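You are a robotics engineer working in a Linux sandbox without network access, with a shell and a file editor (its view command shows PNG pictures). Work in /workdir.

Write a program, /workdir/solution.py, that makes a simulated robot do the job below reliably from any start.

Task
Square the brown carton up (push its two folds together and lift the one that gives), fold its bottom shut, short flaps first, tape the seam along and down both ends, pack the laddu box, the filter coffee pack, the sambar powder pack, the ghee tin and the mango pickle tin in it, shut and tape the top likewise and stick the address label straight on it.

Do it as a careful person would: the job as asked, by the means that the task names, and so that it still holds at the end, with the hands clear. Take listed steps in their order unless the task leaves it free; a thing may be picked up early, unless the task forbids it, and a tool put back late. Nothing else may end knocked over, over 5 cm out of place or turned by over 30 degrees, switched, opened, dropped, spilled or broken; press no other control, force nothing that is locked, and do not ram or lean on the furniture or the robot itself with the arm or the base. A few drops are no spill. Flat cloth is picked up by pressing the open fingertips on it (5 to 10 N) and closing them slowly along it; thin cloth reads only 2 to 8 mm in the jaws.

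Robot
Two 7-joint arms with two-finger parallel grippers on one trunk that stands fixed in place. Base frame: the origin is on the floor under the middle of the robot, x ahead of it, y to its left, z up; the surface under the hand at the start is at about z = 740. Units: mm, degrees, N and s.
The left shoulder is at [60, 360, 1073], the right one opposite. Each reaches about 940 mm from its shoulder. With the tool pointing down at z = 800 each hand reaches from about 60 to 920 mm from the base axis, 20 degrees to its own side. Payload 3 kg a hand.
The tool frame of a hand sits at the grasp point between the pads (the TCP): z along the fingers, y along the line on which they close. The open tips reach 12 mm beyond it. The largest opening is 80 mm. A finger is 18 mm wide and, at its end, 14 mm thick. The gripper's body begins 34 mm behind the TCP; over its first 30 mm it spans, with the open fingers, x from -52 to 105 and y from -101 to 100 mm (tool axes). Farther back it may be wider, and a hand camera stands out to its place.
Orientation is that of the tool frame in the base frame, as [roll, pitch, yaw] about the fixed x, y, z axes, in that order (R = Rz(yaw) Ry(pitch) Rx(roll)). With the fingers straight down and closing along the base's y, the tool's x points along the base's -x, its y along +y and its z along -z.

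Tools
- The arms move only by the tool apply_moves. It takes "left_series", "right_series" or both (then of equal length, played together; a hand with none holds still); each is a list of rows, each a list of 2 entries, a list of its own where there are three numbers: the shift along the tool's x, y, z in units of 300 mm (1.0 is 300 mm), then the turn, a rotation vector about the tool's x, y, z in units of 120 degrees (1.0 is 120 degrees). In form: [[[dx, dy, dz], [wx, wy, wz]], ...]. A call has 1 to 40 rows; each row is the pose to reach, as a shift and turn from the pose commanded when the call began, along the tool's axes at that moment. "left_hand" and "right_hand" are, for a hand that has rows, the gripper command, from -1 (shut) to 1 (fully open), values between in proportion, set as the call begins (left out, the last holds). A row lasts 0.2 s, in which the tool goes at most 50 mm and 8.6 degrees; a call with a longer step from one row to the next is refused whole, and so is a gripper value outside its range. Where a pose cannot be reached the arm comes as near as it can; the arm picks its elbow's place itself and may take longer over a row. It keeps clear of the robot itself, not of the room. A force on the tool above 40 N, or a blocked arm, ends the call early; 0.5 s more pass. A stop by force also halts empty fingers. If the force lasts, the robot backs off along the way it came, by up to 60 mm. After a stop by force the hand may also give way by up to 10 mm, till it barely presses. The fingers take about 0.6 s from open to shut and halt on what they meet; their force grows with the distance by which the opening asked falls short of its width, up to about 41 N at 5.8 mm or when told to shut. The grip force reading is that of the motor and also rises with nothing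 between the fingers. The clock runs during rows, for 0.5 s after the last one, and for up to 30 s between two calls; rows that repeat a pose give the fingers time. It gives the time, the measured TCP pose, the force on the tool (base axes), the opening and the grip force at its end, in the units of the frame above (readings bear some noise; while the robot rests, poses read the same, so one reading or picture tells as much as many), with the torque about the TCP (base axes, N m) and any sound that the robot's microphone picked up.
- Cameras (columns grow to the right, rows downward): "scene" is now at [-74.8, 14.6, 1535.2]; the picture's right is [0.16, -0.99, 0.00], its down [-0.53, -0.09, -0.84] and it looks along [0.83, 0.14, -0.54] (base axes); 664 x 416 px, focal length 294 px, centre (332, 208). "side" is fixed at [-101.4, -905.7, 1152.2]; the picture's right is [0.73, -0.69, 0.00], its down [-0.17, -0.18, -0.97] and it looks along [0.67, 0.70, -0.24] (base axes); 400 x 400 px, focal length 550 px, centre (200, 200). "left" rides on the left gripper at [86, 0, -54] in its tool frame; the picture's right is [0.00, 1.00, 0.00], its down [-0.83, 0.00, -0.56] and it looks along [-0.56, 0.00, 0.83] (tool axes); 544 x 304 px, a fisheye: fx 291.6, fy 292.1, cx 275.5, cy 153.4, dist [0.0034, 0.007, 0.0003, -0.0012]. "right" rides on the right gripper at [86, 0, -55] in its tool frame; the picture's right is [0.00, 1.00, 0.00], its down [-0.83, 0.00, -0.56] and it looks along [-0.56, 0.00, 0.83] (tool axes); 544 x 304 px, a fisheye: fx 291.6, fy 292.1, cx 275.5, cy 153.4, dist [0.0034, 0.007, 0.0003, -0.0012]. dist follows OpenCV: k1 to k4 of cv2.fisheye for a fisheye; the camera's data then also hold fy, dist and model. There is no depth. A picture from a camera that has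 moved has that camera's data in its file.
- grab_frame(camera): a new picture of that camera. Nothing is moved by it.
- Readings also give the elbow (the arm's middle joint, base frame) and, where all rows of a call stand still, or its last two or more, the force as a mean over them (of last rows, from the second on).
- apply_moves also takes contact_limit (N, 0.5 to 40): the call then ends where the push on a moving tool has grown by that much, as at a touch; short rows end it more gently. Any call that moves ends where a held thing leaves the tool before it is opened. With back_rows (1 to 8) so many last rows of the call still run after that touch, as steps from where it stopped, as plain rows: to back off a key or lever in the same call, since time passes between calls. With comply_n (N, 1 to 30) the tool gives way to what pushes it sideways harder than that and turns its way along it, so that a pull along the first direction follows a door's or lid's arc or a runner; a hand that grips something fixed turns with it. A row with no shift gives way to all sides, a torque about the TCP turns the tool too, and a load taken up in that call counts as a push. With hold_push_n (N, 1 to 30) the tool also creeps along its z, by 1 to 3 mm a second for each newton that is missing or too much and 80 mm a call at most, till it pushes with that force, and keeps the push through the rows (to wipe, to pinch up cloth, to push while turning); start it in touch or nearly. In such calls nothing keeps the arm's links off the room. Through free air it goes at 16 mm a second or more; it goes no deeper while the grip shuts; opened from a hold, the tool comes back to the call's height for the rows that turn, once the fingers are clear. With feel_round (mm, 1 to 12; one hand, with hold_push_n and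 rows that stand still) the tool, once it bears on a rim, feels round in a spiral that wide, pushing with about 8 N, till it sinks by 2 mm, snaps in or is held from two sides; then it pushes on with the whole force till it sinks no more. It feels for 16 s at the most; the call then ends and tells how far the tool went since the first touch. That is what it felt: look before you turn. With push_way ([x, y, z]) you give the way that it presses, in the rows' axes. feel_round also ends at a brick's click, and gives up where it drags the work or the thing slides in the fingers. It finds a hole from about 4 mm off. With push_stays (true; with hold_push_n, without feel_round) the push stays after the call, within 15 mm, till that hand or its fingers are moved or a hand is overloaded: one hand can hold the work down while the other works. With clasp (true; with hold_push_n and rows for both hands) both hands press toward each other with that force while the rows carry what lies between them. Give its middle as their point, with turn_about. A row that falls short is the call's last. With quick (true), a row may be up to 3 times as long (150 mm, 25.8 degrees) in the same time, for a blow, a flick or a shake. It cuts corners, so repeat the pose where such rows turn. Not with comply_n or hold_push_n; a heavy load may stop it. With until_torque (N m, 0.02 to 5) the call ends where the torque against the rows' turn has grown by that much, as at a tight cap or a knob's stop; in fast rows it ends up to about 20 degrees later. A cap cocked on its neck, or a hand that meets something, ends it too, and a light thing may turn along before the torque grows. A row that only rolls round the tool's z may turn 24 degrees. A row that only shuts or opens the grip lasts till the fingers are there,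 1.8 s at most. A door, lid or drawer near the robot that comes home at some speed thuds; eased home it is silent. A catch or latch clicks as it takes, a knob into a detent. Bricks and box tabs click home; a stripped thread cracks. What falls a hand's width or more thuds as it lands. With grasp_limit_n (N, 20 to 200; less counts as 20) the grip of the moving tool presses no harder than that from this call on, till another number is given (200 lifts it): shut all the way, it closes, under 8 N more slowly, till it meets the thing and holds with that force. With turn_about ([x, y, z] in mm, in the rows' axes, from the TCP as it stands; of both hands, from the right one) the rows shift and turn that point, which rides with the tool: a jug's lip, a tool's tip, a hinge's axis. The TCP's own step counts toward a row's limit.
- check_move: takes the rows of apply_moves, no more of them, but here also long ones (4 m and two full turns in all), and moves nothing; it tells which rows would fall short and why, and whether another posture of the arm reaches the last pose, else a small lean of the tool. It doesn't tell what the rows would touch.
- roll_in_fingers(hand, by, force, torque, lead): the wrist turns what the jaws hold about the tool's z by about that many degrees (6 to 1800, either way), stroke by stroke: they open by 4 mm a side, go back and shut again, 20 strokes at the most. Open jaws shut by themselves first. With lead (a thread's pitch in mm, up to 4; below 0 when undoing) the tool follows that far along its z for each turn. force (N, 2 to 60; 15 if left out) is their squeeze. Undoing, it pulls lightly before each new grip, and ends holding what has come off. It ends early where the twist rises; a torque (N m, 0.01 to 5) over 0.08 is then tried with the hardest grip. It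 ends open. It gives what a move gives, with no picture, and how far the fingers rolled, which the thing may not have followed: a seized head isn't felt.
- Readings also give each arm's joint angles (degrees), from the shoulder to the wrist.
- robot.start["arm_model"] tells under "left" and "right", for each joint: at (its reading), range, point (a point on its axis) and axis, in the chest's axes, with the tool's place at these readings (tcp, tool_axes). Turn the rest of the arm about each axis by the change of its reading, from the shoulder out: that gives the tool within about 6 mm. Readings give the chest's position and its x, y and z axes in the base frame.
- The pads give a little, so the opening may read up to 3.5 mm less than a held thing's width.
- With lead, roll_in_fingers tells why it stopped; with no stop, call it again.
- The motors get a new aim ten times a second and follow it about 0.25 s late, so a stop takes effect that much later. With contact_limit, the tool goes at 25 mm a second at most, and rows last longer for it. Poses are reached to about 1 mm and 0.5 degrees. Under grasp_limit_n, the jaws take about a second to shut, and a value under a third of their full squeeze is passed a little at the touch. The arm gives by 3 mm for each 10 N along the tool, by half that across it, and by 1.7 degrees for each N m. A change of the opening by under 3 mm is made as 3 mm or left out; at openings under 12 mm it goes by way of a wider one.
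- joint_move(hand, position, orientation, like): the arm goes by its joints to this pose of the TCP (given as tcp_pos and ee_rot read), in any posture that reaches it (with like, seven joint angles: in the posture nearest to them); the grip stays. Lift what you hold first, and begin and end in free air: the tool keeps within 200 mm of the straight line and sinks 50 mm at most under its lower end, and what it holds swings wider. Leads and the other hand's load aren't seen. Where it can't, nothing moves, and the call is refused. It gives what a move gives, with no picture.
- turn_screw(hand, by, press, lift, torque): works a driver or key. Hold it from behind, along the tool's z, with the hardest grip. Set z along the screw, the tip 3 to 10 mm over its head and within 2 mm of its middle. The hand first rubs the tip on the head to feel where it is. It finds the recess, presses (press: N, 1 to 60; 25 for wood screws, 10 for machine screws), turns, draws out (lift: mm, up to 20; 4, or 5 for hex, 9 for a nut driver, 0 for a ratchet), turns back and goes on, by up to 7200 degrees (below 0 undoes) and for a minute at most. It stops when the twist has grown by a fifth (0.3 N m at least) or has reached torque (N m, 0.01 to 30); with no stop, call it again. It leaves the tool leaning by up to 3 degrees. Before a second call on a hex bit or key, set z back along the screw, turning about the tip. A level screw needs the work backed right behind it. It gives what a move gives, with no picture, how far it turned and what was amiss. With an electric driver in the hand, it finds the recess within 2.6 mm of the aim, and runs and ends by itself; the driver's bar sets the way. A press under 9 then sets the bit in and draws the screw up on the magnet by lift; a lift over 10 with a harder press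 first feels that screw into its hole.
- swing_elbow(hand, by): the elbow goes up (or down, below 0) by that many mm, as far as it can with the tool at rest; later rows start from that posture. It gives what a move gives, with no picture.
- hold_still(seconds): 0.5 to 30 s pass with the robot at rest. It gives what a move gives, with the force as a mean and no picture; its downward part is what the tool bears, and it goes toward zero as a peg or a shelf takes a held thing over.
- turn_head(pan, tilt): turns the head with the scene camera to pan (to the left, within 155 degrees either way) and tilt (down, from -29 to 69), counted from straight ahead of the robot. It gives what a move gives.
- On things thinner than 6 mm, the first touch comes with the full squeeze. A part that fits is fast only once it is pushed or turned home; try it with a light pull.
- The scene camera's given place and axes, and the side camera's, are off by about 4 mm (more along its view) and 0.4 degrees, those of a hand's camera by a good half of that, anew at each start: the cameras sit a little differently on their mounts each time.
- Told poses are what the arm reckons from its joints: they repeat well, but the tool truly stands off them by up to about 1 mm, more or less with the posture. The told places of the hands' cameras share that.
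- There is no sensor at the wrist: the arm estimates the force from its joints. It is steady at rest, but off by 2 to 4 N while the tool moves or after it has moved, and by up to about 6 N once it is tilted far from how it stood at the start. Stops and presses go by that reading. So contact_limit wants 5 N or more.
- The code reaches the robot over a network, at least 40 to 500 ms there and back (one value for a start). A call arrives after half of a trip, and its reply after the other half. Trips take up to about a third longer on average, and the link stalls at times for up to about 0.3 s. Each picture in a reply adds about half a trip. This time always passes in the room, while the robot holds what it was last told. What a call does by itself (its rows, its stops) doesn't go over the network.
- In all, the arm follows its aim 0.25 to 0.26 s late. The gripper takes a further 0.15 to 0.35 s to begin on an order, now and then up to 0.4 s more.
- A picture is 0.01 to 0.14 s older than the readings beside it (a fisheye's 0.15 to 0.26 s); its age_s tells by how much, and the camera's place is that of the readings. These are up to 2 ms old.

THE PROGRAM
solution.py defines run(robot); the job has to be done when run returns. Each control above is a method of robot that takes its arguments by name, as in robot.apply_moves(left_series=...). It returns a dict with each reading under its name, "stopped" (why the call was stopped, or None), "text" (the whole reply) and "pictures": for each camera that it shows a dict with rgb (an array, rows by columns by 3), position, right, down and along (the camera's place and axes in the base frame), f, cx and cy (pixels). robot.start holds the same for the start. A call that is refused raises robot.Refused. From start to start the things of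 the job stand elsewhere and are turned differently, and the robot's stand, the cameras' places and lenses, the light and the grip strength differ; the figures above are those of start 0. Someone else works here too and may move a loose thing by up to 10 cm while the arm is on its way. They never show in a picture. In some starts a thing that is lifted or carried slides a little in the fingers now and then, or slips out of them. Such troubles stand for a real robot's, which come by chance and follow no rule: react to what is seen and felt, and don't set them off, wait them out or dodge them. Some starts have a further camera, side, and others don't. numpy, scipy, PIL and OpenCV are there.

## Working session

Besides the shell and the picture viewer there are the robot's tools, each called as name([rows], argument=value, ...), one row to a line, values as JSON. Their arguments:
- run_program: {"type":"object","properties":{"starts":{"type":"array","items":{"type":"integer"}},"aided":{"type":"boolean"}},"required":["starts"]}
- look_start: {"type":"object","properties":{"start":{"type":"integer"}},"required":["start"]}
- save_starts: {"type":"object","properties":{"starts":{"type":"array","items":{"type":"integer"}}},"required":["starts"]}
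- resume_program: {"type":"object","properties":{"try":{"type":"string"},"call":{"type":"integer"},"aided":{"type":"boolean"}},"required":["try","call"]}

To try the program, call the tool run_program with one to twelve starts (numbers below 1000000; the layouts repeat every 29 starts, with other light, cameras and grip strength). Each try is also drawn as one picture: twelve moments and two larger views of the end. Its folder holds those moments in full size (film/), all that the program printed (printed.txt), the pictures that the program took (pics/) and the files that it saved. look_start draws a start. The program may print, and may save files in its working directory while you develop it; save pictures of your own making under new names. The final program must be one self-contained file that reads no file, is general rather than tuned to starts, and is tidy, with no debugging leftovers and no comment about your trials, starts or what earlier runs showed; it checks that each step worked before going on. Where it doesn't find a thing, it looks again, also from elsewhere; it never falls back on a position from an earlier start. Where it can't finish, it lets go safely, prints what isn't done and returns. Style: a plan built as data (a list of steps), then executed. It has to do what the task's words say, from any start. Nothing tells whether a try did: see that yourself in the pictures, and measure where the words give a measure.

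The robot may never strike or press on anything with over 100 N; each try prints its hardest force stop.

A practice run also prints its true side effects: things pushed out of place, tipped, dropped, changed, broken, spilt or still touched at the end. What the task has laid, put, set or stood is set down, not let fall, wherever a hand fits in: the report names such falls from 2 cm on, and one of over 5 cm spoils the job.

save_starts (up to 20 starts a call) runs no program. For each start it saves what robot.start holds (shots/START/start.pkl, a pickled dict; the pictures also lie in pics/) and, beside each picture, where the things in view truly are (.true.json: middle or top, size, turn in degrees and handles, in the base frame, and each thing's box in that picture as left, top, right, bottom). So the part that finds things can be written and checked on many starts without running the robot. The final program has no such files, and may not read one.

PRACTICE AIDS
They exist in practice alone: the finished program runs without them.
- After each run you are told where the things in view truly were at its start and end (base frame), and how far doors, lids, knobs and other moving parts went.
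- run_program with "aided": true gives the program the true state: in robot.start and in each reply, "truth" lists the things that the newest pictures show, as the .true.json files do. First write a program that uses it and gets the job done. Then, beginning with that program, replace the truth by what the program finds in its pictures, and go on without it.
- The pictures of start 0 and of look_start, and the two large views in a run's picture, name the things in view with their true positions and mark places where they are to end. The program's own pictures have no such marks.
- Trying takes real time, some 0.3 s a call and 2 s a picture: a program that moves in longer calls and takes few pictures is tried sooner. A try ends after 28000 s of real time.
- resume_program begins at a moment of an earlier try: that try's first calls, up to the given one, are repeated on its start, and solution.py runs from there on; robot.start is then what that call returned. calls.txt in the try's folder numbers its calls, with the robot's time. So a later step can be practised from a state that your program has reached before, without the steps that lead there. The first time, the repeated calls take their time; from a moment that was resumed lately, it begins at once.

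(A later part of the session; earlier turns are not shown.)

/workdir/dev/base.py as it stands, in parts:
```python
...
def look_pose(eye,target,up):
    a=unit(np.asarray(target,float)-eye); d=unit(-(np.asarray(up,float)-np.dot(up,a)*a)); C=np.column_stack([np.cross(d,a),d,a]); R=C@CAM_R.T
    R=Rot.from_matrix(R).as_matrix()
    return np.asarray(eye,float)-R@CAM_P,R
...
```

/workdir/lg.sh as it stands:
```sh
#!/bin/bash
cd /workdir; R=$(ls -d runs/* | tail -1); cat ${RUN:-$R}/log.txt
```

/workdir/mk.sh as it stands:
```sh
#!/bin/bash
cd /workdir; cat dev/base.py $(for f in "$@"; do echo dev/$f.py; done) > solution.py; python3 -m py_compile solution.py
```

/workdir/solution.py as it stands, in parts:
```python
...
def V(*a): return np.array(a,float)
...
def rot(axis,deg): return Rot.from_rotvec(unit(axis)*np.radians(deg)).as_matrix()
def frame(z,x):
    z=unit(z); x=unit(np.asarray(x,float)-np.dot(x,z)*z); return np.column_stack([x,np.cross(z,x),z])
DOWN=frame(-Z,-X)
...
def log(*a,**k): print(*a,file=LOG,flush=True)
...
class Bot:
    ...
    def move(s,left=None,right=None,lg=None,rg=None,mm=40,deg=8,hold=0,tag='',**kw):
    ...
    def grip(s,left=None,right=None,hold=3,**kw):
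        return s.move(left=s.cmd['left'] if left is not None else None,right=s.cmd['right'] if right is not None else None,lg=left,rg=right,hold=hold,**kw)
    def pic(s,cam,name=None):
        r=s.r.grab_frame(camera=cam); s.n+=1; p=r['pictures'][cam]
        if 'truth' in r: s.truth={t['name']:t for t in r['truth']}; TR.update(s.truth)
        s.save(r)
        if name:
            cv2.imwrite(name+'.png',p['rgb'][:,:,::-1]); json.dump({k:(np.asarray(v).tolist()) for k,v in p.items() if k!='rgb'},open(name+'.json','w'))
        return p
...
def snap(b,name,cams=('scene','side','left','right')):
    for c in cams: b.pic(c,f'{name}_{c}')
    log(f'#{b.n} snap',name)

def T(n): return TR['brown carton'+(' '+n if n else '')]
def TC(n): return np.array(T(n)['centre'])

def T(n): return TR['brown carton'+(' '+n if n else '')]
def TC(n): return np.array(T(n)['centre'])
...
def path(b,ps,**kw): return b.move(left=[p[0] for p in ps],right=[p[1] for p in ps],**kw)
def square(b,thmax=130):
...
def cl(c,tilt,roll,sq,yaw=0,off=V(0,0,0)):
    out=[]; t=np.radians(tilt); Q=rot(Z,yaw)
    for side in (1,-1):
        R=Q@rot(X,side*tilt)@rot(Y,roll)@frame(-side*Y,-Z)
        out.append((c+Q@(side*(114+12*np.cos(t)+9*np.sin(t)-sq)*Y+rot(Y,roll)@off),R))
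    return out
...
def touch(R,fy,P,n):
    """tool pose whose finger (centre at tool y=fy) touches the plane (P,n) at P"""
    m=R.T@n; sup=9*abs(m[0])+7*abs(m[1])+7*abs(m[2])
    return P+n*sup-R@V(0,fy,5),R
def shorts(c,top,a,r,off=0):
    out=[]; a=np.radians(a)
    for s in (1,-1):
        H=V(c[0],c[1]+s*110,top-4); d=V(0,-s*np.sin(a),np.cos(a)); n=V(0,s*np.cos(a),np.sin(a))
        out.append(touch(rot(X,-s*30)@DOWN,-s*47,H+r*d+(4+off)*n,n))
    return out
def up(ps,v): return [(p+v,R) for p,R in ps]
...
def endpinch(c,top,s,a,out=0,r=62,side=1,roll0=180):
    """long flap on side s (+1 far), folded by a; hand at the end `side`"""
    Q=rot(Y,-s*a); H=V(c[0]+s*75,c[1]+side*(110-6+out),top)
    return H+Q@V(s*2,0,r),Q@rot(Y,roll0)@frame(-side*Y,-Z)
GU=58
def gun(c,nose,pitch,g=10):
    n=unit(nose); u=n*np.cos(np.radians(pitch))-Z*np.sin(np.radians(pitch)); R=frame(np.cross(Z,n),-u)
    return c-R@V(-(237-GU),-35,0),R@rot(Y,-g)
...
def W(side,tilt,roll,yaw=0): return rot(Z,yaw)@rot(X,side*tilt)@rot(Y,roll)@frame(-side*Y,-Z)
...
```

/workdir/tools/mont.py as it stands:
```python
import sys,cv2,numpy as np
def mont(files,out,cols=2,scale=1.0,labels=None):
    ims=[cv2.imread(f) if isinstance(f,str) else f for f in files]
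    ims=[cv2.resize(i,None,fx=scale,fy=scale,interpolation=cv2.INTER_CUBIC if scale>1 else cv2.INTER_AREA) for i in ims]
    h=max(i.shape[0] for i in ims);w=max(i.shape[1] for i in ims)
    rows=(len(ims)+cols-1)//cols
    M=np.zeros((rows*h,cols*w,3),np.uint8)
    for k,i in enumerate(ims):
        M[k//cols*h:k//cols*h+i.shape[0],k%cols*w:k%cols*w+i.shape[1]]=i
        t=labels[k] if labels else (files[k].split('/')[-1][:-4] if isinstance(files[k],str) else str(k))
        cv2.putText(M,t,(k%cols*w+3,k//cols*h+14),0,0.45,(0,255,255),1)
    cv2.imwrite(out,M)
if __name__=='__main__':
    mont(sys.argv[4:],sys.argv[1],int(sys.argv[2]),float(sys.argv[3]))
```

View /workdir/v/a.png

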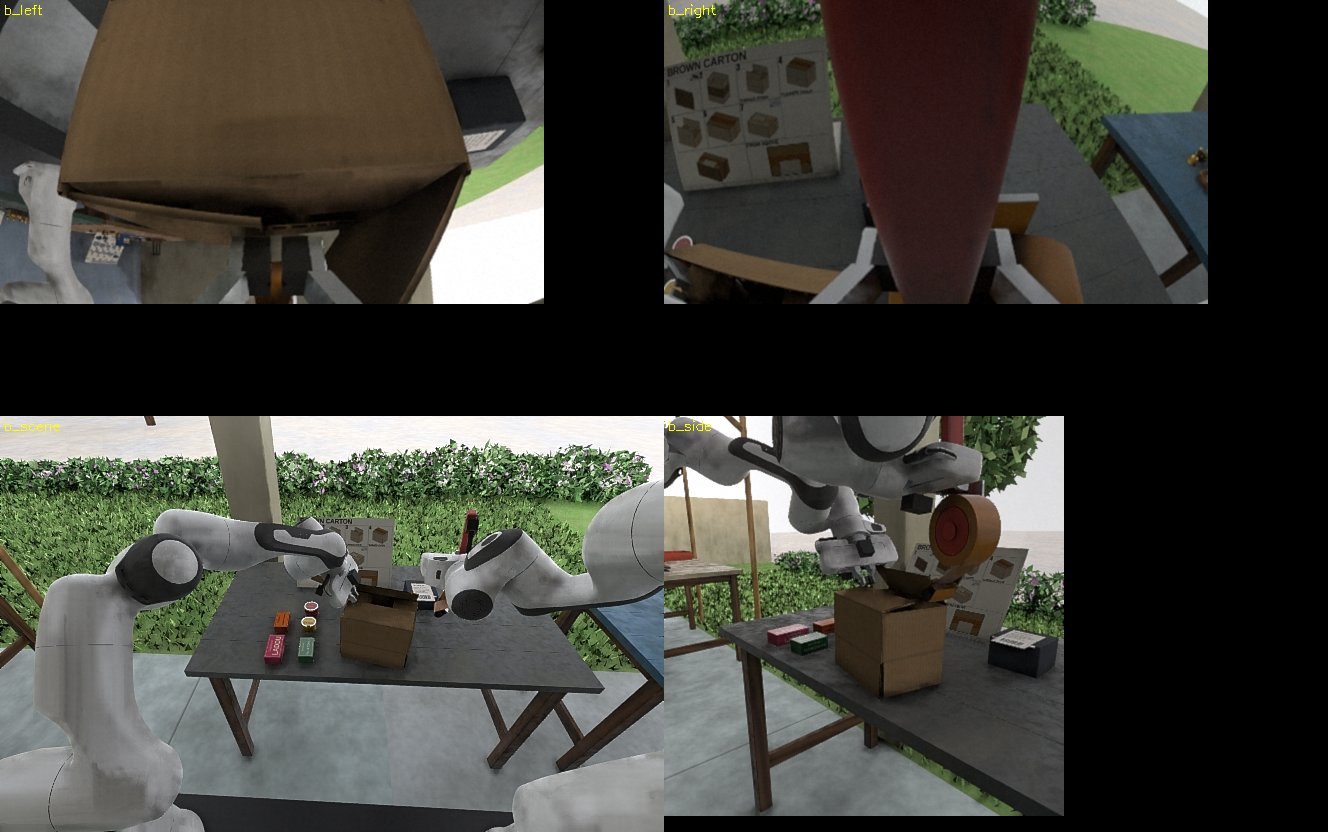

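```bash
cd /workdir; cat > dev/f2.py <<'E'
class Box:
    def __init__(s,c,yaw,top): s.o=V(c[0],c[1],top); s.Q=rot(Z,yaw); s.yaw=yaw; s.top=top
    def __call__(s,P): return s.o+s.Q@P[0],s.Q@P[1]
O=V(0,0,0)
def shift(P,v): return P[0]+v,P[1]
def bpath(b,K,ps,**kw): return b.move(left=[K(p[0]) for p in ps],right=[K(p[1]) for p in ps],**kw)
def shut_flaps(b,K):
    S=lambda a,r,off=0: shorts(O,0,a,r,off)
    bpath(b,K,[up(S(0,58,25),60*Z),S(0,58,10)],lg=80,rg=80,mm=20)
    bpath(b,K,[S(a,r) for a,r in ((0,58),(15,58),(30,58),(45,58),(60,56),(75,54),(90,52))],mm=8)
    bpath(b,K,[S(a,r) for a,r in ((100,52),(112,52))],mm=4)
    bpath(b,K,[S(a,52) for a in (90,70,50)]+[up(S(40,55),60*Z)],mm=10)
    # left holds both short flaps
    HS=lambda h: K((V(-42,0,12+h),DOWN))
    E=lambda s,a,o=0: K(endpinch(O,-1,s,a,o,r=64,side=-1))
    b.showq=True
    b.move(left=HS(110),right=[K((V(30,-230,170),W(-1,45,135))),E(1,0,70)],rg=70)
    b.move(left=HS(50),mm=15); b.move(left=HS(-1),mm=5)
    b.move(right=E(1,0),mm=10); b.grip(right=0)
    b.move(right=[E(1,a) for a in range(6,75,6)]+[E(1,74)],deg=4); snap(b,'a',('side','scene'))
    b.move(right=[E(1,a) for a in range(68,41,-6)],deg=6); b.grip(right=16); b.move(right=E(1,44,50),mm=10)
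    b.move(left=HS(60),mm=10)
    H=lambda h,x=0: K(touch(W(1,60,0),0,V(x,80,4+h),Z))
    b.move(left=[HS(130),H(130,-0)],right=E(-1,0,60),rg=70)
    b.move(right=E(-1,0),mm=10); b.grip(right=0)
    b.move(right=[E(-1,a) for a in range(6,75,6)]+[E(-1,74)],deg=4)
    b.move(left=H(65,12),mm=15); b.move(left=H(13,12),mm=4); snap(b,'b',('side','scene','left'))
    b.grip(right=10); b.move(right=E(-1,72,50),mm=10)
    b.move(left=H(0,6),mm=3);b.move(left=H(-6,4),mm=3)
def getgun(b,K):
    u=rot(Z,10)@X; P=V(655,-530,769)+GU*u; R=frame(-Z,-u)@rot(Y,-10)
    b.move(right=[shift(b.cmd['right'],V(0,-30,80)),(P+200*Z,R),(P+100*Z,R)],rg=50); b.move(right=(P,R),mm=15); b.grip(right=0); b.pic('right')
    b.move(right=(P+200*Z,R),mm=20)
    b.move(right=[(V(680,-420,1080),rot(Z,-15)@rot(X,-50)@R),G(K,-170,36,85)],deg=6)
def G(K,l,h,pitch,x=0): return K(gun(V(x,l,h),-Y,pitch))
E
cat > dev/e9.py <<'E'
def run(robot):
    b=Bot(robot)
    square(b); b.pic('side')
    c=(TC('left wall')+TC('right wall'))/2; c[2]=819; yaw=T('')['yaw']+90; off=V(-38,0,0)
    path(b,[cl(c+110*Z,30,45,-45,yaw,off),cl(c+60*Z,0,90,-30,yaw,off),cl(c,0,90,-25,yaw,off)],lg=30,rg=30,mm=25)
    path(b,[cl(c,0,90,5,yaw,off)],mm=4)
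    c2=V(665,-120,900); y2=-14
    path(b,[cl(c+20*Z,0,90,5,yaw,off),cl(c2,0,90,5,0,off)],mm=15,deg=5)
    path(b,[cl(c2,0,r,5,y,off) for r,y in ((120,-5),(150,-10),(180,y2))],mm=15)
    c3=V(665,-120,740+125.5)
    path(b,[cl(c3+8*Z,0,180,5,y2,off)],mm=15)
    path(b,[cl(c3,0,180,5,y2,off)],mm=2)
    path(b,[cl(c3,0,180,-20,y2,off)],mm=5)
    path(b,[cl(c3+40*Z,0,180,-70,y2,off),cl(c3+200*Z,30,135,-80,y2,off)])
    b.pic('side'); b.pic('scene')
    c=(TC('left wall')+TC('right wall'))/2; yaw=T('')['yaw']+90; log(c,yaw)
    K=Box(c,yaw,916.5); b.mem['K']=(c,yaw,916.5)
    shut_flaps(b,K); getgun(b,K)
    snap(b,'c',('side','scene','left'))
E
./mk.sh sq fl f2 e9; sed -n '/^def run/,$p' runs/017_start19/solution.py;  cat runs/017_start19/log.txt | cut -c1-200 | tail -22
```

```text
def run(robot):
    b=Bot(robot); square(b); b.pic('scene'); stand(b)
#3  L[715,66,768] R[716,-345,769] | C[715, -65, 742] y-90 t0 lw=2 
#4  L[715,67,754] R[715,-346,754] | C[715, -65, 742] y-90 t0 lw=2 
#5  L[718,54,754] e[3,14,0]/1 F[-2,26,4] R[716,-334,754] e[1,-14,0]/1 F[0,-25,0] | C[717, -65, 742] y-90 t0 lw=2 
#6  L[716,47,809] e[1,4,-1]/0 F[-1,8,1] R[715,-333,772] e[0,-3,-1]/0 F[-1,-6,-1] | C[715, -68, 769] y-90 t14 lw=23 
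#7  L[694,-54,875] R[695,-339,877] | C[694, -157, 804] y-90 t35 lw=93 
#8  L[696,-76,903] e[2,6,0]/0 F[-2,10,0] R[695,-261,903] e[1,-5,1]/1 F[0,-12,0] | C[696, -166, 821] y-90 t47 lw=135 
#9  L[694,-26,811] R[694,-243,905] F[-2,-1,3] | C[694, -145, 776] y-90 t18 lw=115 
#10  L[694,-12,811] | C[695, -154, 742] y-90 t0 lw=101 
#11  L[694,4,811] | C[695, -154, 742] y-90 t0 lw=102 
#12  L[694,34,841] R[694,-282,923] | C[695, -154, 742] y-90 t0 lw=81 
#14  L[694,-14,862] e[0,0,5]/0 w30.0 R[694,-316,861] e[0,0,4]/0 F[-2,5,-2] w30.0 | C[695, -154, 742] y-90 t0 lw=81 stopped in row 20 (left hand): the force on the tool passed its limit at 40
#15  L[697,-38,858] e[3,6,2]/0 F[0,10,5] R[695,-290,860] e[1,-4,2]/0 F[-3,-4,3] | C[696, -160, 742] y-90 t0 lw=88 
#16  L[702,-4,937] e[2,5,-1]/0 F[-1,7,-2] R[701,-256,938] e[1,-4,0]/0 F[-3,-3,-2] | C[701, -130, 820] y-90 t0 lw=90 
#17  L[739,-4,900] e[1,5,0]/0 F[-2,7,0] R[738,-256,900] e[0,-5,0]/0 F[-4,-3,-3] | C[621, -130, 899] y-91 t89 lw=90 
#19 snap a
#20  L[739,-4,873] e[1,5,0]/0 F[1,6,0] R[738,-256,874] e[0,-5,1]/0 F[-2,-3,-2] | C[621, -130, 873] y-90 t89 lw=90 
#21  L[740,-4,866] e[2,5,1]/0 F[0,5,3] R[738,-256,866] e[0,-5,1]/0 F[-4,-3,0] | C[621, -130, 866] y-91 t90 lw=90 
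#22  L[738,16,866] F[-3,-3,1] R[738,-276,866] F[-4,4,-1] | C[621, -130, 866] y-90 t90 lw=90 
#24 snap b
#25  L[728,100,1091] e[1,1,-1]/0 R[727,-358,1093] F[-3,4,-2] | C[621, -130, 866] y-90 t90 lw=90 
#26  L[650,152,1079] R[650,-400,1081] | C[621, -130, 866] y-90 t90 lw=90 
#28 snap c
```

run_program(starts=[19], aided=true)

```text
start 19: the program crashed; ended at 113 s after 57 calls; force stops 0; side effects: parcel back bottom is still touched; parcel front bottom is still touched; picture: runs/027_start19/film.png
truly, at the start (base frame, mm): brown carton middle [715.0, -65.0, 742.0], turned -90.0 degrees; laddu box middle [630.0, 240.0, 757.0], turned 2.0 degrees; brown carton inside top [670.0, -65.0, 818.0], turned -90.0 degrees; filter coffee pack middle [630.0, 130.0, 758.0], turned 2.0 degrees; sambar powder pack middle [775.0, 240.0, 755.0], turned 2.0 degrees; ghee tin middle [755.0, 135.0, 760.0], turned -90.0 degrees; mango pickle tin middle [850.0, 135.0, 760.0], turned -90.0 degrees; address label middle [920.0, -310.0, 815.0], turned -90.0 degrees; brown carton back bottom flap middle [626.0, -215.0, 751.0], turned to 0.0 degrees (shut 90.0, open 0.0); brown carton right bottom flap middle [630.0, -250.0, 744.0], turned to -0.0 degrees (shut 90.0, open 0.0); brown carton back wall middle [715.0, -215.0, 751.0], turned to 178.0 degrees (shut 90.0, open 0.0); brown carton right wall middle [715.0, -251.0, 744.0], turned to 2.0 degrees (shut 90.0, open 0.0); brown carton back top flap middle [804.0, -215.0, 751.0], turned to 0.0 degrees (shut 90.0, open 0.0); brown carton front bottom flap middle [626.0, -65.0, 742.0], turned to 0.0 degrees (shut 90.0, open 0.0); brown carton left bottom flap middle [630.0, -30.0, 748.0], turned to 0.0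 degrees (shut 90.0, open 0.0); red tape gun middle [744.0, -496.0, 769.0], turned 10.0 degrees
truly, at the end (base frame, mm): brown carton middle [591.0, -97.0, 866.0], turned -103.0 degrees; laddu box middle [630.0, 240.0, 757.0], turned 2.0 degrees; brown carton inside top [666.0, -114.0, 911.0], turned -103.0 degrees; filter coffee pack middle [630.0, 132.0, 758.0], turned 2.0 degrees; sambar powder pack middle [775.0, 240.0, 755.0], turned 2.0 degrees; ghee tin middle [755.0, 135.0, 760.0], turned -90.0 degrees; mango pickle tin middle [850.0, 135.0, 760.0], turned -90.0 degrees; address label middle [920.0, -310.0, 815.0], turned -90.0 degrees; brown carton left bottom flap middle [682.0, -44.0, 914.0], turned to 89.5 degrees (shut 90.0, open 0.0); brown carton left wall middle [691.0, -7.0, 866.0], turned to 89.0 degrees (shut 90.0, open 0.0); brown carton back bottom flap middle [703.0, -126.0, 923.0], turned to 81.5 degrees (shut 90.0, open 0.0); brown carton front bottom flap middle [628.0, -106.0, 920.0], turned to 85.3 degrees (shut 90.0, open 0.0); brown carton back wall middle [740.0, -134.0, 866.0], turned to 91.0 degrees (shut 90.0, open 0.0); brown carton right bottom flap middle [649.0, -187.0, 914.0], turned to 89.3 degrees (shut 90.0, open 0.0); brown carton left top flap middle [691.0, -7.0, 781.0], turned to 0.0 degrees (shut 90.0, open 0.0); brown carton right wall middle [640.0, -225.0, 866.0], turned to 89.0 degrees (shut 90.0, open 0.0)
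truly, parts that move: brown carton back bottom flap turns from 90 (shut) to 0 (open) degrees: 0 at the start, 0 to 81.5 on the way, 81.5 at the end; brown carton right bottom flap turns from 90 (shut) to 0 (open) degrees: -0 at the start, -0 to 108.8 on the way, 89.3 at the end; brown carton back wall turns from 90 (shut) to 0 (open) degrees: 178 at the start, 45 to 178 on the way, 91 at the end; brown carton right wall turns from 90 (shut) to 0 (open) degrees: 2 at the start, 2 to 135 on the way, 89 at the end; brown carton back top flap turns from 90 (shut) to 0 (open) degrees: 0 at the start, -0.2 to 0 on the way, -0.2 at the end; brown carton front bottom flap turns from 90 (shut) to 0 (open) degrees: 0 at the start, 0 to 85.3 on the way, 85.3 at the end; brown carton left bottom flap turns from 90 (shut) to 0 (open) degrees: 0 at the start, 0 to 107.1 on the way, 89.5 at the end; brown carton left wall turns from 90 (shut) to 0 (open) degrees: 2 at the start, 2 to 135 on the way, 89 at the end
Traceback (most recent call last):
  File "solution.py", line 283, in run
    shut_flaps(b,K); getgun(b,K)
                     ~~~~~~^^^^^
  File "solution.py", line 262, in getgun
    b.move(right=[shift(b.cmd['right'],V(0,-30,80)),(P+200*Z,R),(P+100*Z,R)],rg=50); b.move(right=(P,R),mm=15); b.grip(right=0); b.pic('right')
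    ~~~~~~^^^^^^^^^^^^^^^^^^^^^^^^^^^^^^^^^^^^^^^^^^^^^^^^^^^^^^^^^^^^^^^^^^^^^^^^^
  File "solution.py", line 73, in move
    if 'out of reach' in r['text'] and s.strict: snap(s,'fail'); raise SystemError('reach')
                                                                 ^^^^^^^^^^^^^^^^^^^^^^^^^^
SystemError: reach
```

```bash
cd /workdir; ./lg.sh | cut -c1-220 | tail -n +11
```

```text
#12  L[694,33,841] R[694,-283,924] | C[694, -154, 742] y-90 t0 lw=81 
#14  L[694,-16,860] e[0,-1,3]/1 F[1,-5,12] w30.0 R[694,-316,857] F[-2,4,-1] w30.0 | C[694, -154, 742] y-90 t0 lw=81 
#15  L[696,-40,857] e[2,6,0]/0 F[-1,9,1] R[694,-291,858] e[1,-4,1]/0 F[-4,-4,-1] | C[695, -164, 742] y-90 t0 lw=90 
#16  L[667,6,937] e[2,5,-1]/0 F[-2,6,-2] R[666,-246,937] e[1,-5,-1]/0 F[-3,-5,-3] | C[666, -120, 821] y-90 t0 lw=90 
#17  L[734,-6,898] e[2,5,-2]/0 F[1,7,0] R[672,-250,899] e[0,-4,-1]/0 F[-6,-4,-3] | C[590, -100, 898] y-104 t89 lw=90 
#18  L[733,-7,873] e[2,5,-1]/0 F[2,5,0] R[673,-251,874] e[0,-4,0]/0 F[-5,-3,-2] | C[590, -101, 872] y-104 t89 lw=90 
#19  L[733,-7,866] e[2,5,1]/0 F[0,6,3] R[673,-251,866] e[0,-4,1]/0 F[-4,-4,-1] | C[590, -101, 866] y-104 t90 lw=90 
#20  L[737,13,865] R[667,-271,866] F[-4,4,-1] | C[590, -101, 866] y-104 t90 lw=90 
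#21  L[742,77,1093] R[640,-329,1093] F[-4,3,2] | C[590, -101, 866] y-104 t90 lw=90 
[ 664.5 -119.5  866. ] -14.0
#24  L[707,52,951] w80.0 R[622,-291,952] w80.0 | C[590, -101, 866] y-104 t90 lw=90 
#25  L[689,-20,909] e[0,1,3]/0 F[0,2,5] R[640,-218,909] F[-3,-2,4] | C[591, -99, 866] y-104 t90 lbf=86 lw=90 rbf=86 
#26  L[689,-22,889] e[0,1,2]/0 F[-1,0,5] R[640,-216,888] F[-2,0,4] | C[591, -99, 866] y-104 t90 lbf=107 lw=90 rbf=109 
#27  L[696,4,1004] R[634,-244,1004] | C[591, -99, 866] y-104 t90 lbf=54 lw=90 rbf=55 
#28  L[624,-109,1038] q[22,39,27,71,-17,74,34] R[697,-307,980] F[-4,5,-2] w69.9 q[-34,36,23,107,81,80,40] | C[591, -99, 866] y-104 t90 lbf=54 lw=90 rbf=55 
#29  L[624,-108,979] q[21,41,26,75,-18,67,35] | C[591, -99, 866] y-104 t90 ftf=1 lbf=54 lw=90 rbf=55 
#30  L[624,-109,930] e[0,0,2]/0 F[0,1,5] q[22,44,25,78,-19,62,36] | C[592, -96, 866] y-104 t90 lbf=88 lw=88 rbf=88 
#31  R[714,-239,980] F[-4,2,-3] q[-29,37,26,106,85,74,39] | C[592, -96, 866] y-104 t90 ftf=1 lbf=88 lw=88 rbf=88 
#32  R[714,-239,980] F[-4,2,-1] w2.9 q[-29,37,26,106,85,74,39] | C[592, -96, 866] y-104 t90 ftf=1 lbf=88 lw=88 rbf=88 
#33  R[654,-224,935] F[0,3,-2] q[-30,35,27,118,88,74,-44] | C[591, -95, 866] y-105 t90 bbf=73 lbf=89 lw=88 rbf=89 
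#35 snap a
#36  R[670,-228,963] F[-3,4,-1] q[-30,33,27,115,88,75,-10] | C[591, -95, 866] y-104 t90 bbf=43 ftf=1 lbf=89 lw=88 rbf=89 
#37  R[670,-228,963] F[-3,3,-1] w15.9 q[-30,33,27,115,88,75,-10] | C[591, -95, 866] y-104 t90 bbf=38 ftf=1 lbf=89 lw=88 rbf=89 
#38  R[658,-277,963] F[-4,4,-2] q[-34,32,24,116,84,79,-9] | C[590, -95, 866] y-105 t90 bbf=36 ftf=1 lbf=89 lw=88 rbf=89 
#39  L[624,-109,988] q[21,41,27,75,-19,69,35] | C[590, -95, 866] y-105 t90 bbf=34 lbf=82 lw=88 rbf=88 
#40  L[685,-39,1066] q[-12,45,55,78,-8,62,-70] R[550,-260,979] F[-4,2,-1] w69.9 q[-37,16,25,138,88,84,28] | C[590, -95, 866] y-105 t90 bbf=34 lbf=82 lw=88 rbf=88 
#41  R[565,-201,979] F[-4,4,-1] q[-32,17,28,136,94,79,27] | C[590, -95, 866] y-105 t90 bbf=34 lbf=82 lw=88 rbf=88 
#42  R[565,-202,979] F[-4,4,-2] w2.5 q[-32,17,28,136,94,79,27] | C[592, -95, 866] y-104 t90 bbf=34 lbf=82 lw=88 rbf=88 
#43  R[626,-217,936] F[-5,4,3] q[-31,32,27,123,89,75,101] | C[595, -96, 867] y-104 t90 bbf=27 fbf=73 ftf=1 lbf=89 rbf=88 rw=89 
#44  L[696,-42,1000] q[-9,50,52,79,-10,57,-72] | C[595, -96, 867] y-104 t90 bbf=27 fbf=73 lbf=89 lw=89 rbf=88 
#45  L[697,-42,952] e[1,0,3]/1 F[0,1,6] q[-9,53,50,81,-11,52,-73] | C[594, -96, 867] y-104 t90 bbf=55 fbf=73 lbf=89 lw=89 rbf=88 
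#48 snap b
#49  R[626,-217,936] F[-6,1,2] w9.2 q[-31,31,27,123,89,75,102] | C[594, -97, 866] y-103 t90 bbf=55 fbf=70 lbf=89 lw=89 rbf=88 
#50  R[613,-265,937] F[-5,4,-1] q[-34,30,24,124,85,79,100] | C[593, -97, 866] y-103 t90 bbf=55 fbf=70 lbf=89 lw=89 rbf=88 
#51  L[692,-41,944] e[2,0,9]/1 F[3,-2,16] q[-9,53,50,83,-11,50,-73] | C[592, -97, 866] y-103 t90 bbf=68 fbf=77 lbf=89 lw=89 rbf=89 
#52  L[690,-40,939] e[2,0,9]/1 F[0,-2,17] q[-10,53,50,84,-11,49,-74] | C[591, -97, 866] y-103 t90 bbf=79 fbf=84 lbf=89 lw=89 rbf=89 
#53  R[624,-321,1011] e[-88,199,142]/150 F[-5,3,-1] w49.7 q[-63,22,50,131,90,69,119] | C[591, -97, 866] y-103 t90 bbf=82 fbf=85 lbf=90 lw=89 rbf=89 
    ['right hand out of reach, approached as far as the arm can: row 6 (row 6: joint 7 at its end (1 is at the shoulder); short by 6.0 mm and 4.0 degrees)']
#57 snap fail
```

```bash
cd /workdir; python3 - <<'E'
s=open('dev/f2.py').read()
s=s.replace("b.move(right=[shift(b.cmd['right'],V(0,-30,80)),(P+200*Z,R)","b.move(right=[K((V(0,-200,100),W(-1,10,180))),K((V(0,-270,130),W(-1,50,120))),(P+200*Z,R)")
s=s.replace("b.move(left=H(0,6),mm=3);b.move(left=H(-6,4),mm=3)","b.move(left=[H(0,6),H(-15,0)],mm=3)")
open('dev/f2.py','w').write(s)
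E
cat > dev/e10.py <<'E'
def run(robot):
    b=Bot(robot); K=Box(V(666,-115,0),-13.5,916.5)
    H=lambda h,x=0: K(touch(W(1,60,0),0,V(x,80,4+h),Z))
    b.move(left=H(-15,0),mm=3)
    getgun(b,K); b.showq=True
    b.move(right=[G(K,-170,-45,85),G(K,-140,-45,85)],mm=15)
    b.move(right=G(K,-114,-45,85),mm=3,contact_limit=8)
    snap(b,'a',('side','scene','left'))
    l=(K.Q.T@(b.cmd['right'][0]-G(K,0,-45,85)[0]))[1]; log('l',l)
    b.move(right=G(K,l+2,-45,85),mm=3)
    b.move(right=G(K,l+2,-20,85),mm=4)
    b.move(right=G(K,l+2,0,85),mm=4)
    snap(b,'b',('side','scene'))
    b.move(right=[G(K,-126+3,6,80),G(K,-118,12,75),G(K,-108,13,70),G(K,-80,12,60)],mm=4,deg=3)
    snap(b,'c',('side','scene'))
E
./mk.sh sq fl f2 e10
```

```text
(no output)
```

resume_program(try="runs/027_start19", call=52, aided=true)

```text
start 19: the program ran to its end; ended at 151 s after 20 calls; force stops 0; side effects: parcel back bottom is still touched; parcel front bottom is still touched; parcel gun is still touched; picture: runs/028_start19/film.png
truly, at the start (base frame, mm): brown carton middle [715.0, -65.0, 742.0], turned -90.0 degrees; laddu box middle [630.0, 240.0, 757.0], turned 2.0 degrees; brown carton inside top [670.0, -65.0, 818.0], turned -90.0 degrees; filter coffee pack middle [630.0, 130.0, 758.0], turned 2.0 degrees; sambar powder pack middle [775.0, 240.0, 755.0], turned 2.0 degrees; ghee tin middle [755.0, 135.0, 760.0], turned -90.0 degrees; mango pickle tin middle [850.0, 135.0, 760.0], turned -90.0 degrees; address label middle [920.0, -310.0, 815.0], turned -90.0 degrees; brown carton back bottom flap middle [626.0, -215.0, 751.0], turned to 0.0 degrees (shut 90.0, open 0.0); brown carton right bottom flap middle [630.0, -250.0, 744.0],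 turned to -0.0 degrees (shut 90.0, open 0.0); brown carton back wall middle [715.0, -215.0, 751.0], turned to 178.0 degrees (shut 90.0, open 0.0); brown carton right wall middle [715.0, -251.0, 744.0], turned to 2.0 degrees (shut 90.0, open 0.0); brown carton back top flap middle [804.0, -215.0, 751.0], turned to 0.0 degrees (shut 90.0, open 0.0); brown carton front bottom flap middle [626.0, -65.0, 742.0], turned to 0.0 degrees (shut 90.0, open 0.0); brown carton left bottom flap middle [630.0, -30.0, 748.0], turned to 0.0 degrees (shut 90.0, open 0.0); red tape gun middle [744.0, -496.0, 769.0], turned 10.0 degrees
truly, at the end (base frame, mm): brown carton middle [591.0, -89.0, 872.0], turned -104.0 degrees; laddu box middle [630.0, 240.0, 757.0], turned 2.0 degrees; brown carton inside top [666.0, -105.0, 917.0], turned -104.0 degrees; filter coffee pack middle [630.0, 132.0, 758.0], turned 2.0 degrees; sambar powder pack middle [775.0, 240.0, 755.0], turned 2.0 degrees; ghee tin middle [755.0, 135.0, 760.0], turned -90.0 degrees; mango pickle tin middle [850.0, 135.0, 760.0], turned -90.0 degrees; address label middle [920.0, -310.0, 815.0], turned -90.0 degrees; brown carton left bottom flap middle [684.0, -33.0, 915.0], turned to 89.4 degrees (shut 90.0, open 0.0); red tape gun middle [653.0, -174.0, 1081.0], turned -104.0 degrees; brown carton left wall middle [693.0, 1.0, 866.0], turned to 90.3 degrees (shut 90.0, open 0.0); brown carton back bottom flap middle [704.0, -113.0, 928.0], turned to 82.3 degrees (shut 90.0, open 0.0); brown carton front bottom flap middle [628.0, -95.0, 925.0], turned to 85.8 degrees (shut 90.0, open 0.0); brown carton back wall middle [740.0, -125.0, 872.0], turned to 89.7 degrees (shut 90.0, open 0.0); brown carton right bottom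 flap middle [648.0, -176.0, 923.0], turned to 89.4 degrees (shut 90.0, open 0.0); brown carton left top flap middle [691.0, -3.0, 781.0], turned to 0.0 degrees (shut 90.0, open 0.0)
truly, parts that move: brown carton back bottom flap turns from 90 (shut) to 0 (open) degrees: 0 at the start, 0 to 90.3 on the way, 82.3 at the end; brown carton right bottom flap turns from 90 (shut) to 0 (open) degrees: -0 at the start, -0 to 108.8 on the way, 89.4 at the end; brown carton back wall turns from 90 (shut) to 0 (open) degrees: 178 at the start, 45 to 178 on the way, 89.7 at the end; brown carton right wall turns from 90 (shut) to 0 (open) degrees: 2 at the start, 2 to 135 on the way, 89.1 at the end; brown carton back top flap turns from 90 (shut) to 0 (open) degrees: 0 at the start, -0.5 to 0 on the way, -0.5 at the end; brown carton front bottom flap turns from 90 (shut) to 0 (open) degrees: 0 at the start, 0 to 90.3 on the way, 85.8 at the end; brown carton left bottom flap turns from 90 (shut) to 0 (open) degrees: 0 at the start, 0 to 107.1 on the way, 89.4 at the end; brown carton left wall turns from 90 (shut) to 0 (open) degrees: 2 at the start, 2 to 135 on the way, 90.3 at the end
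```

```bash
cd /workdir; ./lg.sh | cut -c1-250; R=$(ls -d runs/*|tail -1); python3 tools/mont.py v/a.png 3 1.3 $R/a_side.png $R/b_side.png $R/c_side.png
```

```text
resumed /workdir/runs/027_start19/states.pkl 52
#53  L[686,-36,934] e[1,-2,13]/1 F[1,-5,25] | C[588, -94, 868] y-103 t90 bbf=89 fbf=90 lbf=90 lw=89 rbf=90 
#54  R[712,-519,869] w49.7 | C[588, -94, 868] y-103 t90 bbf=90 fbf=90 lbf=90 lw=89 rbf=90 
#55  R[712,-519,770] | C[588, -94, 868] y-103 t90 bbf=90 fbf=90 lbf=90 lw=89 rbf=90 
#56  R[712,-520,769] w22.0 | C[588, -94, 868] y-103 t90 bbf=90 fbf=90 lbf=90 lw=89 rbf=90 
#58  R[712,-520,969] F[-2,0,-4] | C[588, -94, 867] y-103 t90 bbf=90 fbf=90 lbf=90 lw=89 rbf=90 
#59  R[622,-299,1134] F[-1,0,-6] | C[588, -94, 868] y-103 t90 bbf=90 fbf=90 lbf=90 lw=89 rbf=90 
#60  R[629,-269,1053] F[-2,1,-7] q[8,-3,7,140,-138,44,-32] | C[588, -94, 867] y-103 t90 bbf=90 fbf=90 lbf=90 lw=89 rbf=90 
#61  R[635,-247,1052] e[0,-2,0]/2 F[-1,-1,-6] q[9,-1,8,138,-133,46,-37] | C[589, -94, 868] y-103 t90 bbf=81 fbf=84 lbf=89 lw=89 rbf=89 stopped in row 9 (right hand): the force on the tool changed by as much as 
    ['heard: rip']
#64 snap a
l -115.91140678610141
#65  R[635,-247,1053] e[0,-2,0]/1 F[-2,-6,-6] q[9,-1,8,138,-133,46,-36] | C[590, -93, 869] y-103 t90 bbf=81 fbf=84 lbf=89 lw=89 rbf=89 
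#66  R[635,-247,1077] e[0,-2,-1]/1 F[-3,-4,-6] q[9,-4,8,138,-131,44,-39] | C[590, -92, 869] y-103 t90 bbf=81 fbf=85 lbf=89 lw=89 rbf=89 
    ['heard: rip']
#67  R[635,-246,1097] e[0,-2,-1]/1 F[-2,-4,-8] q[9,-6,8,137,-130,41,-41] | C[591, -92, 870] y-103 t90 bbf=81 fbf=85 lbf=89 lw=89 rbf=89 
#69 snap b
#70  R[662,-139,1100] e[1,-4,-1]/3 F[-5,-10,-4] q[15,6,15,125,-113,55,-78] | C[591, -89, 872] y-104 t90 bbf=82 fbf=86 lbf=89 lw=90 rbf=89 
#72 snap c
```

View /workdir/v/a.png

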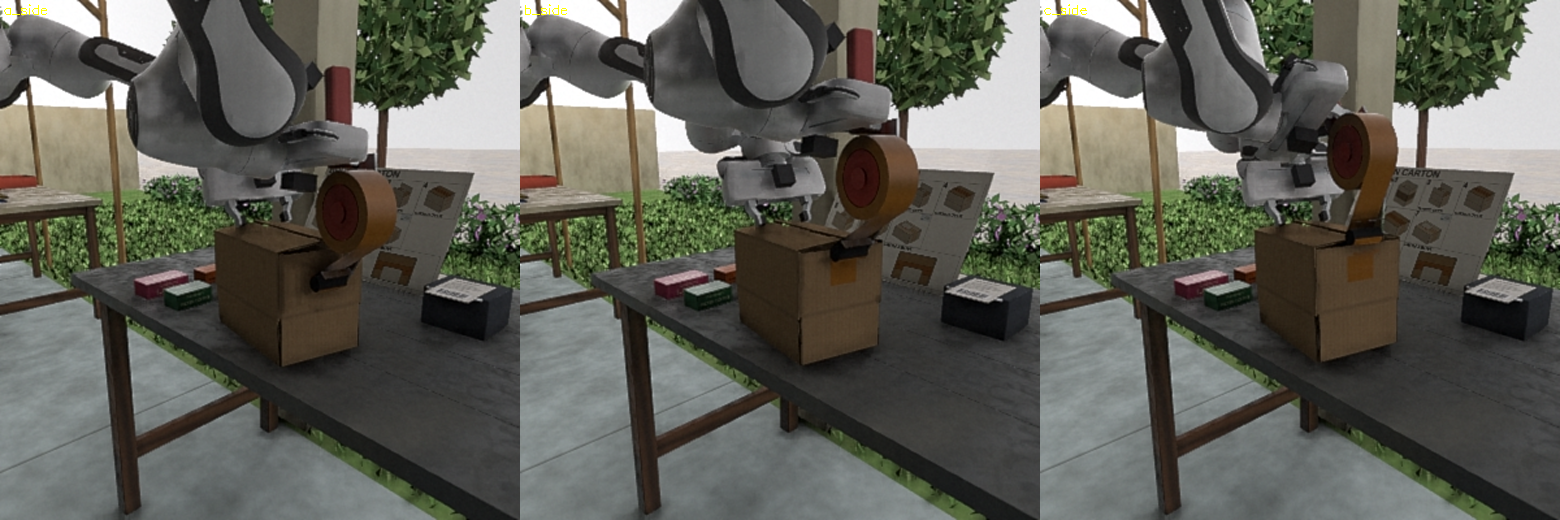

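```bash
cd /workdir; cat > dev/e10.py <<'E'
def run(robot):
    b=Bot(robot); K=Box(V(668,-115,0),-14,916.5)
    E=lambda s,a,o=0: Box(V(664.5,-119.5,0),-14,916.5)(endpinch(O,-1,s,a,o,r=64,side=-1))
    H=lambda h,x=0,l=50: K(touch(W(1,60,0),0,V(x,l,4+h),Z))
    b.move(left=H(65,10),mm=15); b.move(left=H(13,10),mm=4)
    b.grip(right=10); b.move(right=E(-1,72,50),mm=10)
    b.move(left=[H(0,5),H(-13,0,48)],mm=3)
    getgun(b,K)
    c=(TC('left wall')+TC('right wall'))/2; yaw=T('')['yaw']+90; log(c,yaw); K=Box(c,yaw,916.5); b.mem['K']=(c,yaw,916.5)
    b.move(right=[G(K,-170,-45,85),G(K,-140,-45,85)],mm=15)
    b.move(right=G(K,-120,-45,85),mm=3)
    b.move(right=G(K,-120,0,85),mm=5)
    b.move(right=[G(K,-118,8,85),G(K,-112,12,85),G(K,-100,12,85)],mm=4,deg=3)
    b.move(right=[G(K,-60,12,85)],mm=6,deg=3)
    snap(b,'a',('side','scene'))
    b.move(left=H(20),mm=5)
    b.move(left=[H(60,0,90),H(100,0,300)],mm=20)
    snap(b,'b',('side','scene'))
    for l,p in ((-20,70),(20,55),(60,45),(85,45),(105,45)): b.move(right=G(K,l,9,p),mm=6,deg=3)
    snap(b,'c',('side','scene'))
E
./mk.sh sq fl f2 e10
```

```text
(no output)
```

resume_program(try="runs/027_start19", call=43, aided=true)

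```text
start 19: the program ran to its end; ended at 161 s after 29 calls; force stops 0; side effects: parcel gun is still touched; picture: runs/029_start19/film.png
truly, at the start (base frame, mm): brown carton middle [715.0, -65.0, 742.0], turned -90.0 degrees; laddu box middle [630.0, 240.0, 757.0], turned 2.0 degrees; brown carton inside top [670.0, -65.0, 818.0], turned -90.0 degrees; filter coffee pack middle [630.0, 130.0, 758.0], turned 2.0 degrees; sambar powder pack middle [775.0, 240.0, 755.0], turned 2.0 degrees; ghee tin middle [755.0, 135.0, 760.0], turned -90.0 degrees; mango pickle tin middle [850.0, 135.0, 760.0], turned -90.0 degrees; address label middle [920.0, -310.0, 815.0], turned -90.0 degrees; brown carton back bottom flap middle [626.0, -215.0, 751.0], turned to 0.0 degrees (shut 90.0, open 0.0); brown carton right bottom flap middle [630.0, -250.0, 744.0], turned to -0.0 degrees (shut 90.0, open 0.0); brown carton back wall middle [715.0, -215.0, 751.0], turned to 178.0 degrees (shut 90.0, open 0.0); brown carton right wall middle [715.0, -251.0, 744.0], turned to 2.0 degrees (shut 90.0, open 0.0); brown carton back top flap middle [804.0, -215.0, 751.0], turned to 0.0 degrees (shut 90.0, open 0.0); brown carton front bottom flap middle [626.0, -65.0, 742.0], turned to 0.0 degrees (shut 90.0, open 0.0); brown carton left bottom flap middle [630.0, -30.0, 748.0], turned to 0.0 degrees (shut 90.0, open 0.0); red tape gun middle [744.0, -496.0, 769.0], turned 10.0 degrees
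truly, at the end (base frame, mm): brown carton middle [591.0, -96.0, 866.0], turned -103.0 degrees; laddu box middle [630.0, 240.0, 757.0], turned 2.0 degrees; brown carton inside top [666.0, -114.0, 911.0], turned -103.0 degrees; filter coffee pack middle [630.0, 132.0, 758.0], turned 2.0 degrees; sambar powder pack middle [775.0, 240.0, 755.0], turned 2.0 degrees; ghee tin middle [755.0, 135.0, 760.0], turned -90.0 degrees; mango pickle tin middle [850.0, 135.0, 760.0], turned -90.0 degrees; address label middle [920.0, -310.0, 815.0], turned -90.0 degrees; red tape gun middle [703.0, 49.0, 1065.0], turned -103.0 degrees; brown carton left bottom flap middle [681.0, -43.0, 913.0], turned to 90.0 degrees (shut 90.0, open 0.0); brown carton left wall middle [691.0, -6.0, 866.0], turned to 88.7 degrees (shut 90.0, open 0.0); brown carton front bottom flap middle [628.0, -105.0, 917.0], turned to 90.3 degrees (shut 90.0, open 0.0); brown carton back bottom flap middle [703.0, -126.0, 917.0], turned to 90.2 degrees (shut 90.0, open 0.0); brown carton back wall middle [740.0, -134.0, 866.0], turned to 91.3 degrees (shut 90.0, open 0.0); brown carton left top flap middle [691.0, -6.0, 782.0], turned to 0.0 degrees (shut 90.0, open 0.0); brown carton right bottom flap middle [649.0, -187.0, 913.0], turned to 90.0 degrees (shut 90.0, open 0.0)
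truly, parts that move: brown carton back bottom flap turns from 90 (shut) to 0 (open) degrees: 0 at the start, 0 to 90.3 on the way, 90.2 at the end; brown carton right bottom flap turns from 90 (shut) to 0 (open) degrees: -0 at the start, -0 to 108.8 on the way, 90 at the end; brown carton back wall turns from 90 (shut) to 0 (open) degrees: 178 at the start, 45 to 178 on the way, 91.3 at the end; brown carton right wall turns from 90 (shut) to 0 (open) degrees: 2 at the start, 2 to 135 on the way, 88.7 at the end; brown carton back top flap turns from 90 (shut) to 0 (open) degrees: 0 at the start, -0.2 to 0 on the way, -0.2 at the end; brown carton front bottom flap turns from 90 (shut) to 0 (open) degrees: 0 at the start, 0 to 90.3 on the way, 90.3 at the end; brown carton left bottom flap turns from 90 (shut) to 0 (open) degrees: 0 at the start, 0 to 107.1 on the way, 90 at the end; brown carton left wall turns from 90 (shut) to 0 (open) degrees: 2 at the start, 2 to 135 on the way, 88.7 at the end
```

```bash
cd /workdir; ./lg.sh | cut -c1-250; R=$(ls -d runs/*|tail -1); python3 tools/mont.py v/a.png 3 1.3 $R/a_side.png $R/b_side.png $R/c_side.png
```

```text
resumed /workdir/runs/027_start19/states.pkl 43
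#44  L[690,-66,1001] | C[595, -96, 867] y-104 t90 bbf=27 fbf=73 ftf=1 lbf=89 lw=89 rbf=88 
#45  L[692,-66,951] e[1,1,2]/1 F[0,0,5] | C[594, -96, 867] y-104 t90 bbf=56 fbf=73 lbf=89 lw=89 rbf=88 
#46  R[626,-217,936] F[-5,4,2] w9.1 | C[594, -96, 866] y-103 t90 bbf=56 fbf=70 lbf=89 lw=89 rbf=88 
#47  R[613,-265,937] F[-4,4,-1] | C[594, -96, 866] y-103 t90 bbf=56 fbf=70 lbf=89 lw=89 rbf=88 
#48  L[684,-64,934] e[3,2,11]/1 F[1,2,22] | C[590, -96, 866] y-103 t90 bbf=88 fbf=90 lbf=90 lw=89 rbf=90 
#49  R[713,-519,871] w49.7 | C[590, -96, 866] y-103 t90 bbf=90 fbf=90 lbf=90 lw=89 rbf=90 
#50  R[712,-520,770] | C[590, -96, 866] y-103 t90 bbf=90 fbf=90 lbf=90 lw=89 rbf=90 
#51  R[712,-519,769] F[0,0,4] w22.0 | C[590, -96, 866] y-103 t90 bbf=90 fbf=90 lbf=90 lw=89 rbf=90 
#53  R[712,-520,969] F[-1,0,-4] | C[590, -96, 866] y-103 t90 bbf=90 fbf=90 lbf=90 lw=89 rbf=90 
#54  R[622,-298,1134] F[-2,1,-7] | C[590, -96, 866] y-103 t90 bbf=90 fbf=90 lbf=90 lw=89 rbf=90 
[ 664.5 -115.   866. ] -13.0
#55  R[628,-270,1053] F[-1,0,-5] | C[590, -96, 866] y-103 t90 bbf=90 fbf=90 lbf=90 lw=89 rbf=90 
#56  R[633,-252,1053] F[-3,-3,-7] | C[590, -96, 866] y-103 t90 bbf=90 fbf=90 lbf=90 lw=89 rbf=90 
#57  R[632,-251,1098] F[-3,-1,-6] | C[590, -96, 866] y-103 t90 bbf=90 fbf=90 lbf=90 lw=89 rbf=90 
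#58  R[638,-230,1110] F[-1,0,-6] | C[590, -96, 866] y-103 t90 bbf=90 fbf=90 lbf=90 lw=89 rbf=90 
#59  R[646,-192,1110] F[-3,0,-6] | C[590, -96, 866] y-103 t90 bbf=90 fbf=90 lbf=90 lw=89 rbf=90 
#61 snap a
#62  L[676,-63,955] | C[590, -96, 866] y-103 t90 bbf=89 fbf=89 lbf=90 lw=89 rbf=90 
    ['heard: rip']
#63  L[732,181,1036] | C[590, -96, 866] y-103 t90 bbf=89 fbf=89 lbf=90 lw=89 rbf=90 
#65 snap b
#66  R[666,-106,1108] e[-1,0,2]/1 F[-1,-1,3] | C[591, -96, 866] y-103 t90 bbf=90 fbf=90 lbf=90 lw=89 rbf=90 
    ['heard: rip, rip']
#67  R[685,-24,1093] F[-3,-2,4] | C[591, -96, 866] y-103 t90 bbf=90 fbf=90 lbf=90 lw=89 rbf=90 
    ['heard: rip, rip']
#68  R[700,43,1077] | C[591, -96, 866] y-103 t90 bbf=90 fbf=90 lbf=90 lw=89 rbf=90 
    ['heard: rip, rip, rip']
#69  R[706,67,1078] | C[591, -96, 866] y-103 t90 bbf=90 fbf=90 lbf=90 lw=89 rbf=90 
    ['heard: rip']
#70  R[711,85,1077] F[-4,-4,-1] | C[591, -96, 866] y-103 t90 bbf=90 fbf=90 lbf=90 lw=89 rbf=90 
    ['heard: rip']
#72 snap c
```

View /workdir/v/a.png

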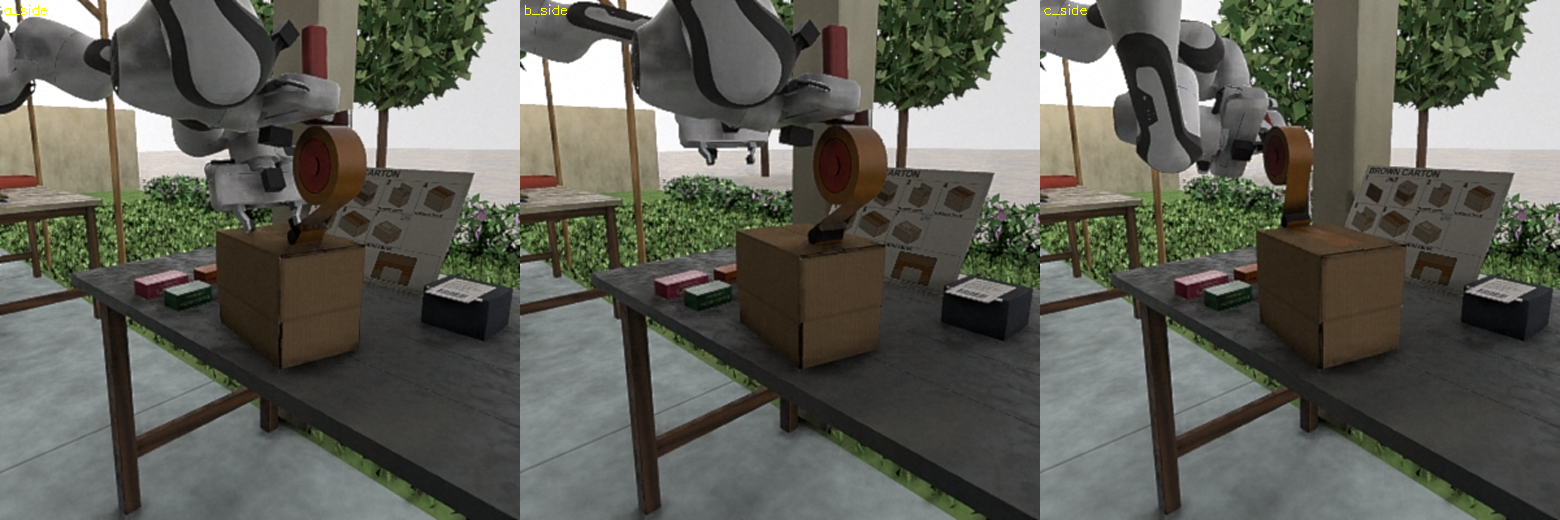

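```bash
cd /workdir; cat > dev/e11.py <<'E'
def run(robot):
    b=Bot(robot); K=Box(V(666,-114,0),-13,916.5)
    b.move(right=[G(K,112,8,45),G(K,120,4,45),G(K,123,-4,45)],mm=4)
    b.move(right=G(K,122,-25,45),mm=4)
    b.move(right=G(K,122,-50,45),mm=4)
    b.move(left=look_pose(K((V(120,330,-20),DOWN))[0],K((V(0,114,-30),DOWN))[0],-Z) if 0 else b.cmd['left'])
    snap(b,'a',('side','scene','left'))
    for p in (55,65,75,85): b.move(right=G(K,122,-50,p),deg=2)
    snap(b,'b',('side','scene','left'))
    b.move(right=G(K,150,-50,85),mm=5)
    b.move(right=G(K,160,40,85),mm=10)
    snap(b,'c',('side','scene','left'))
E
./mk.sh sq fl f2 e11
```

```text
(no output)
```

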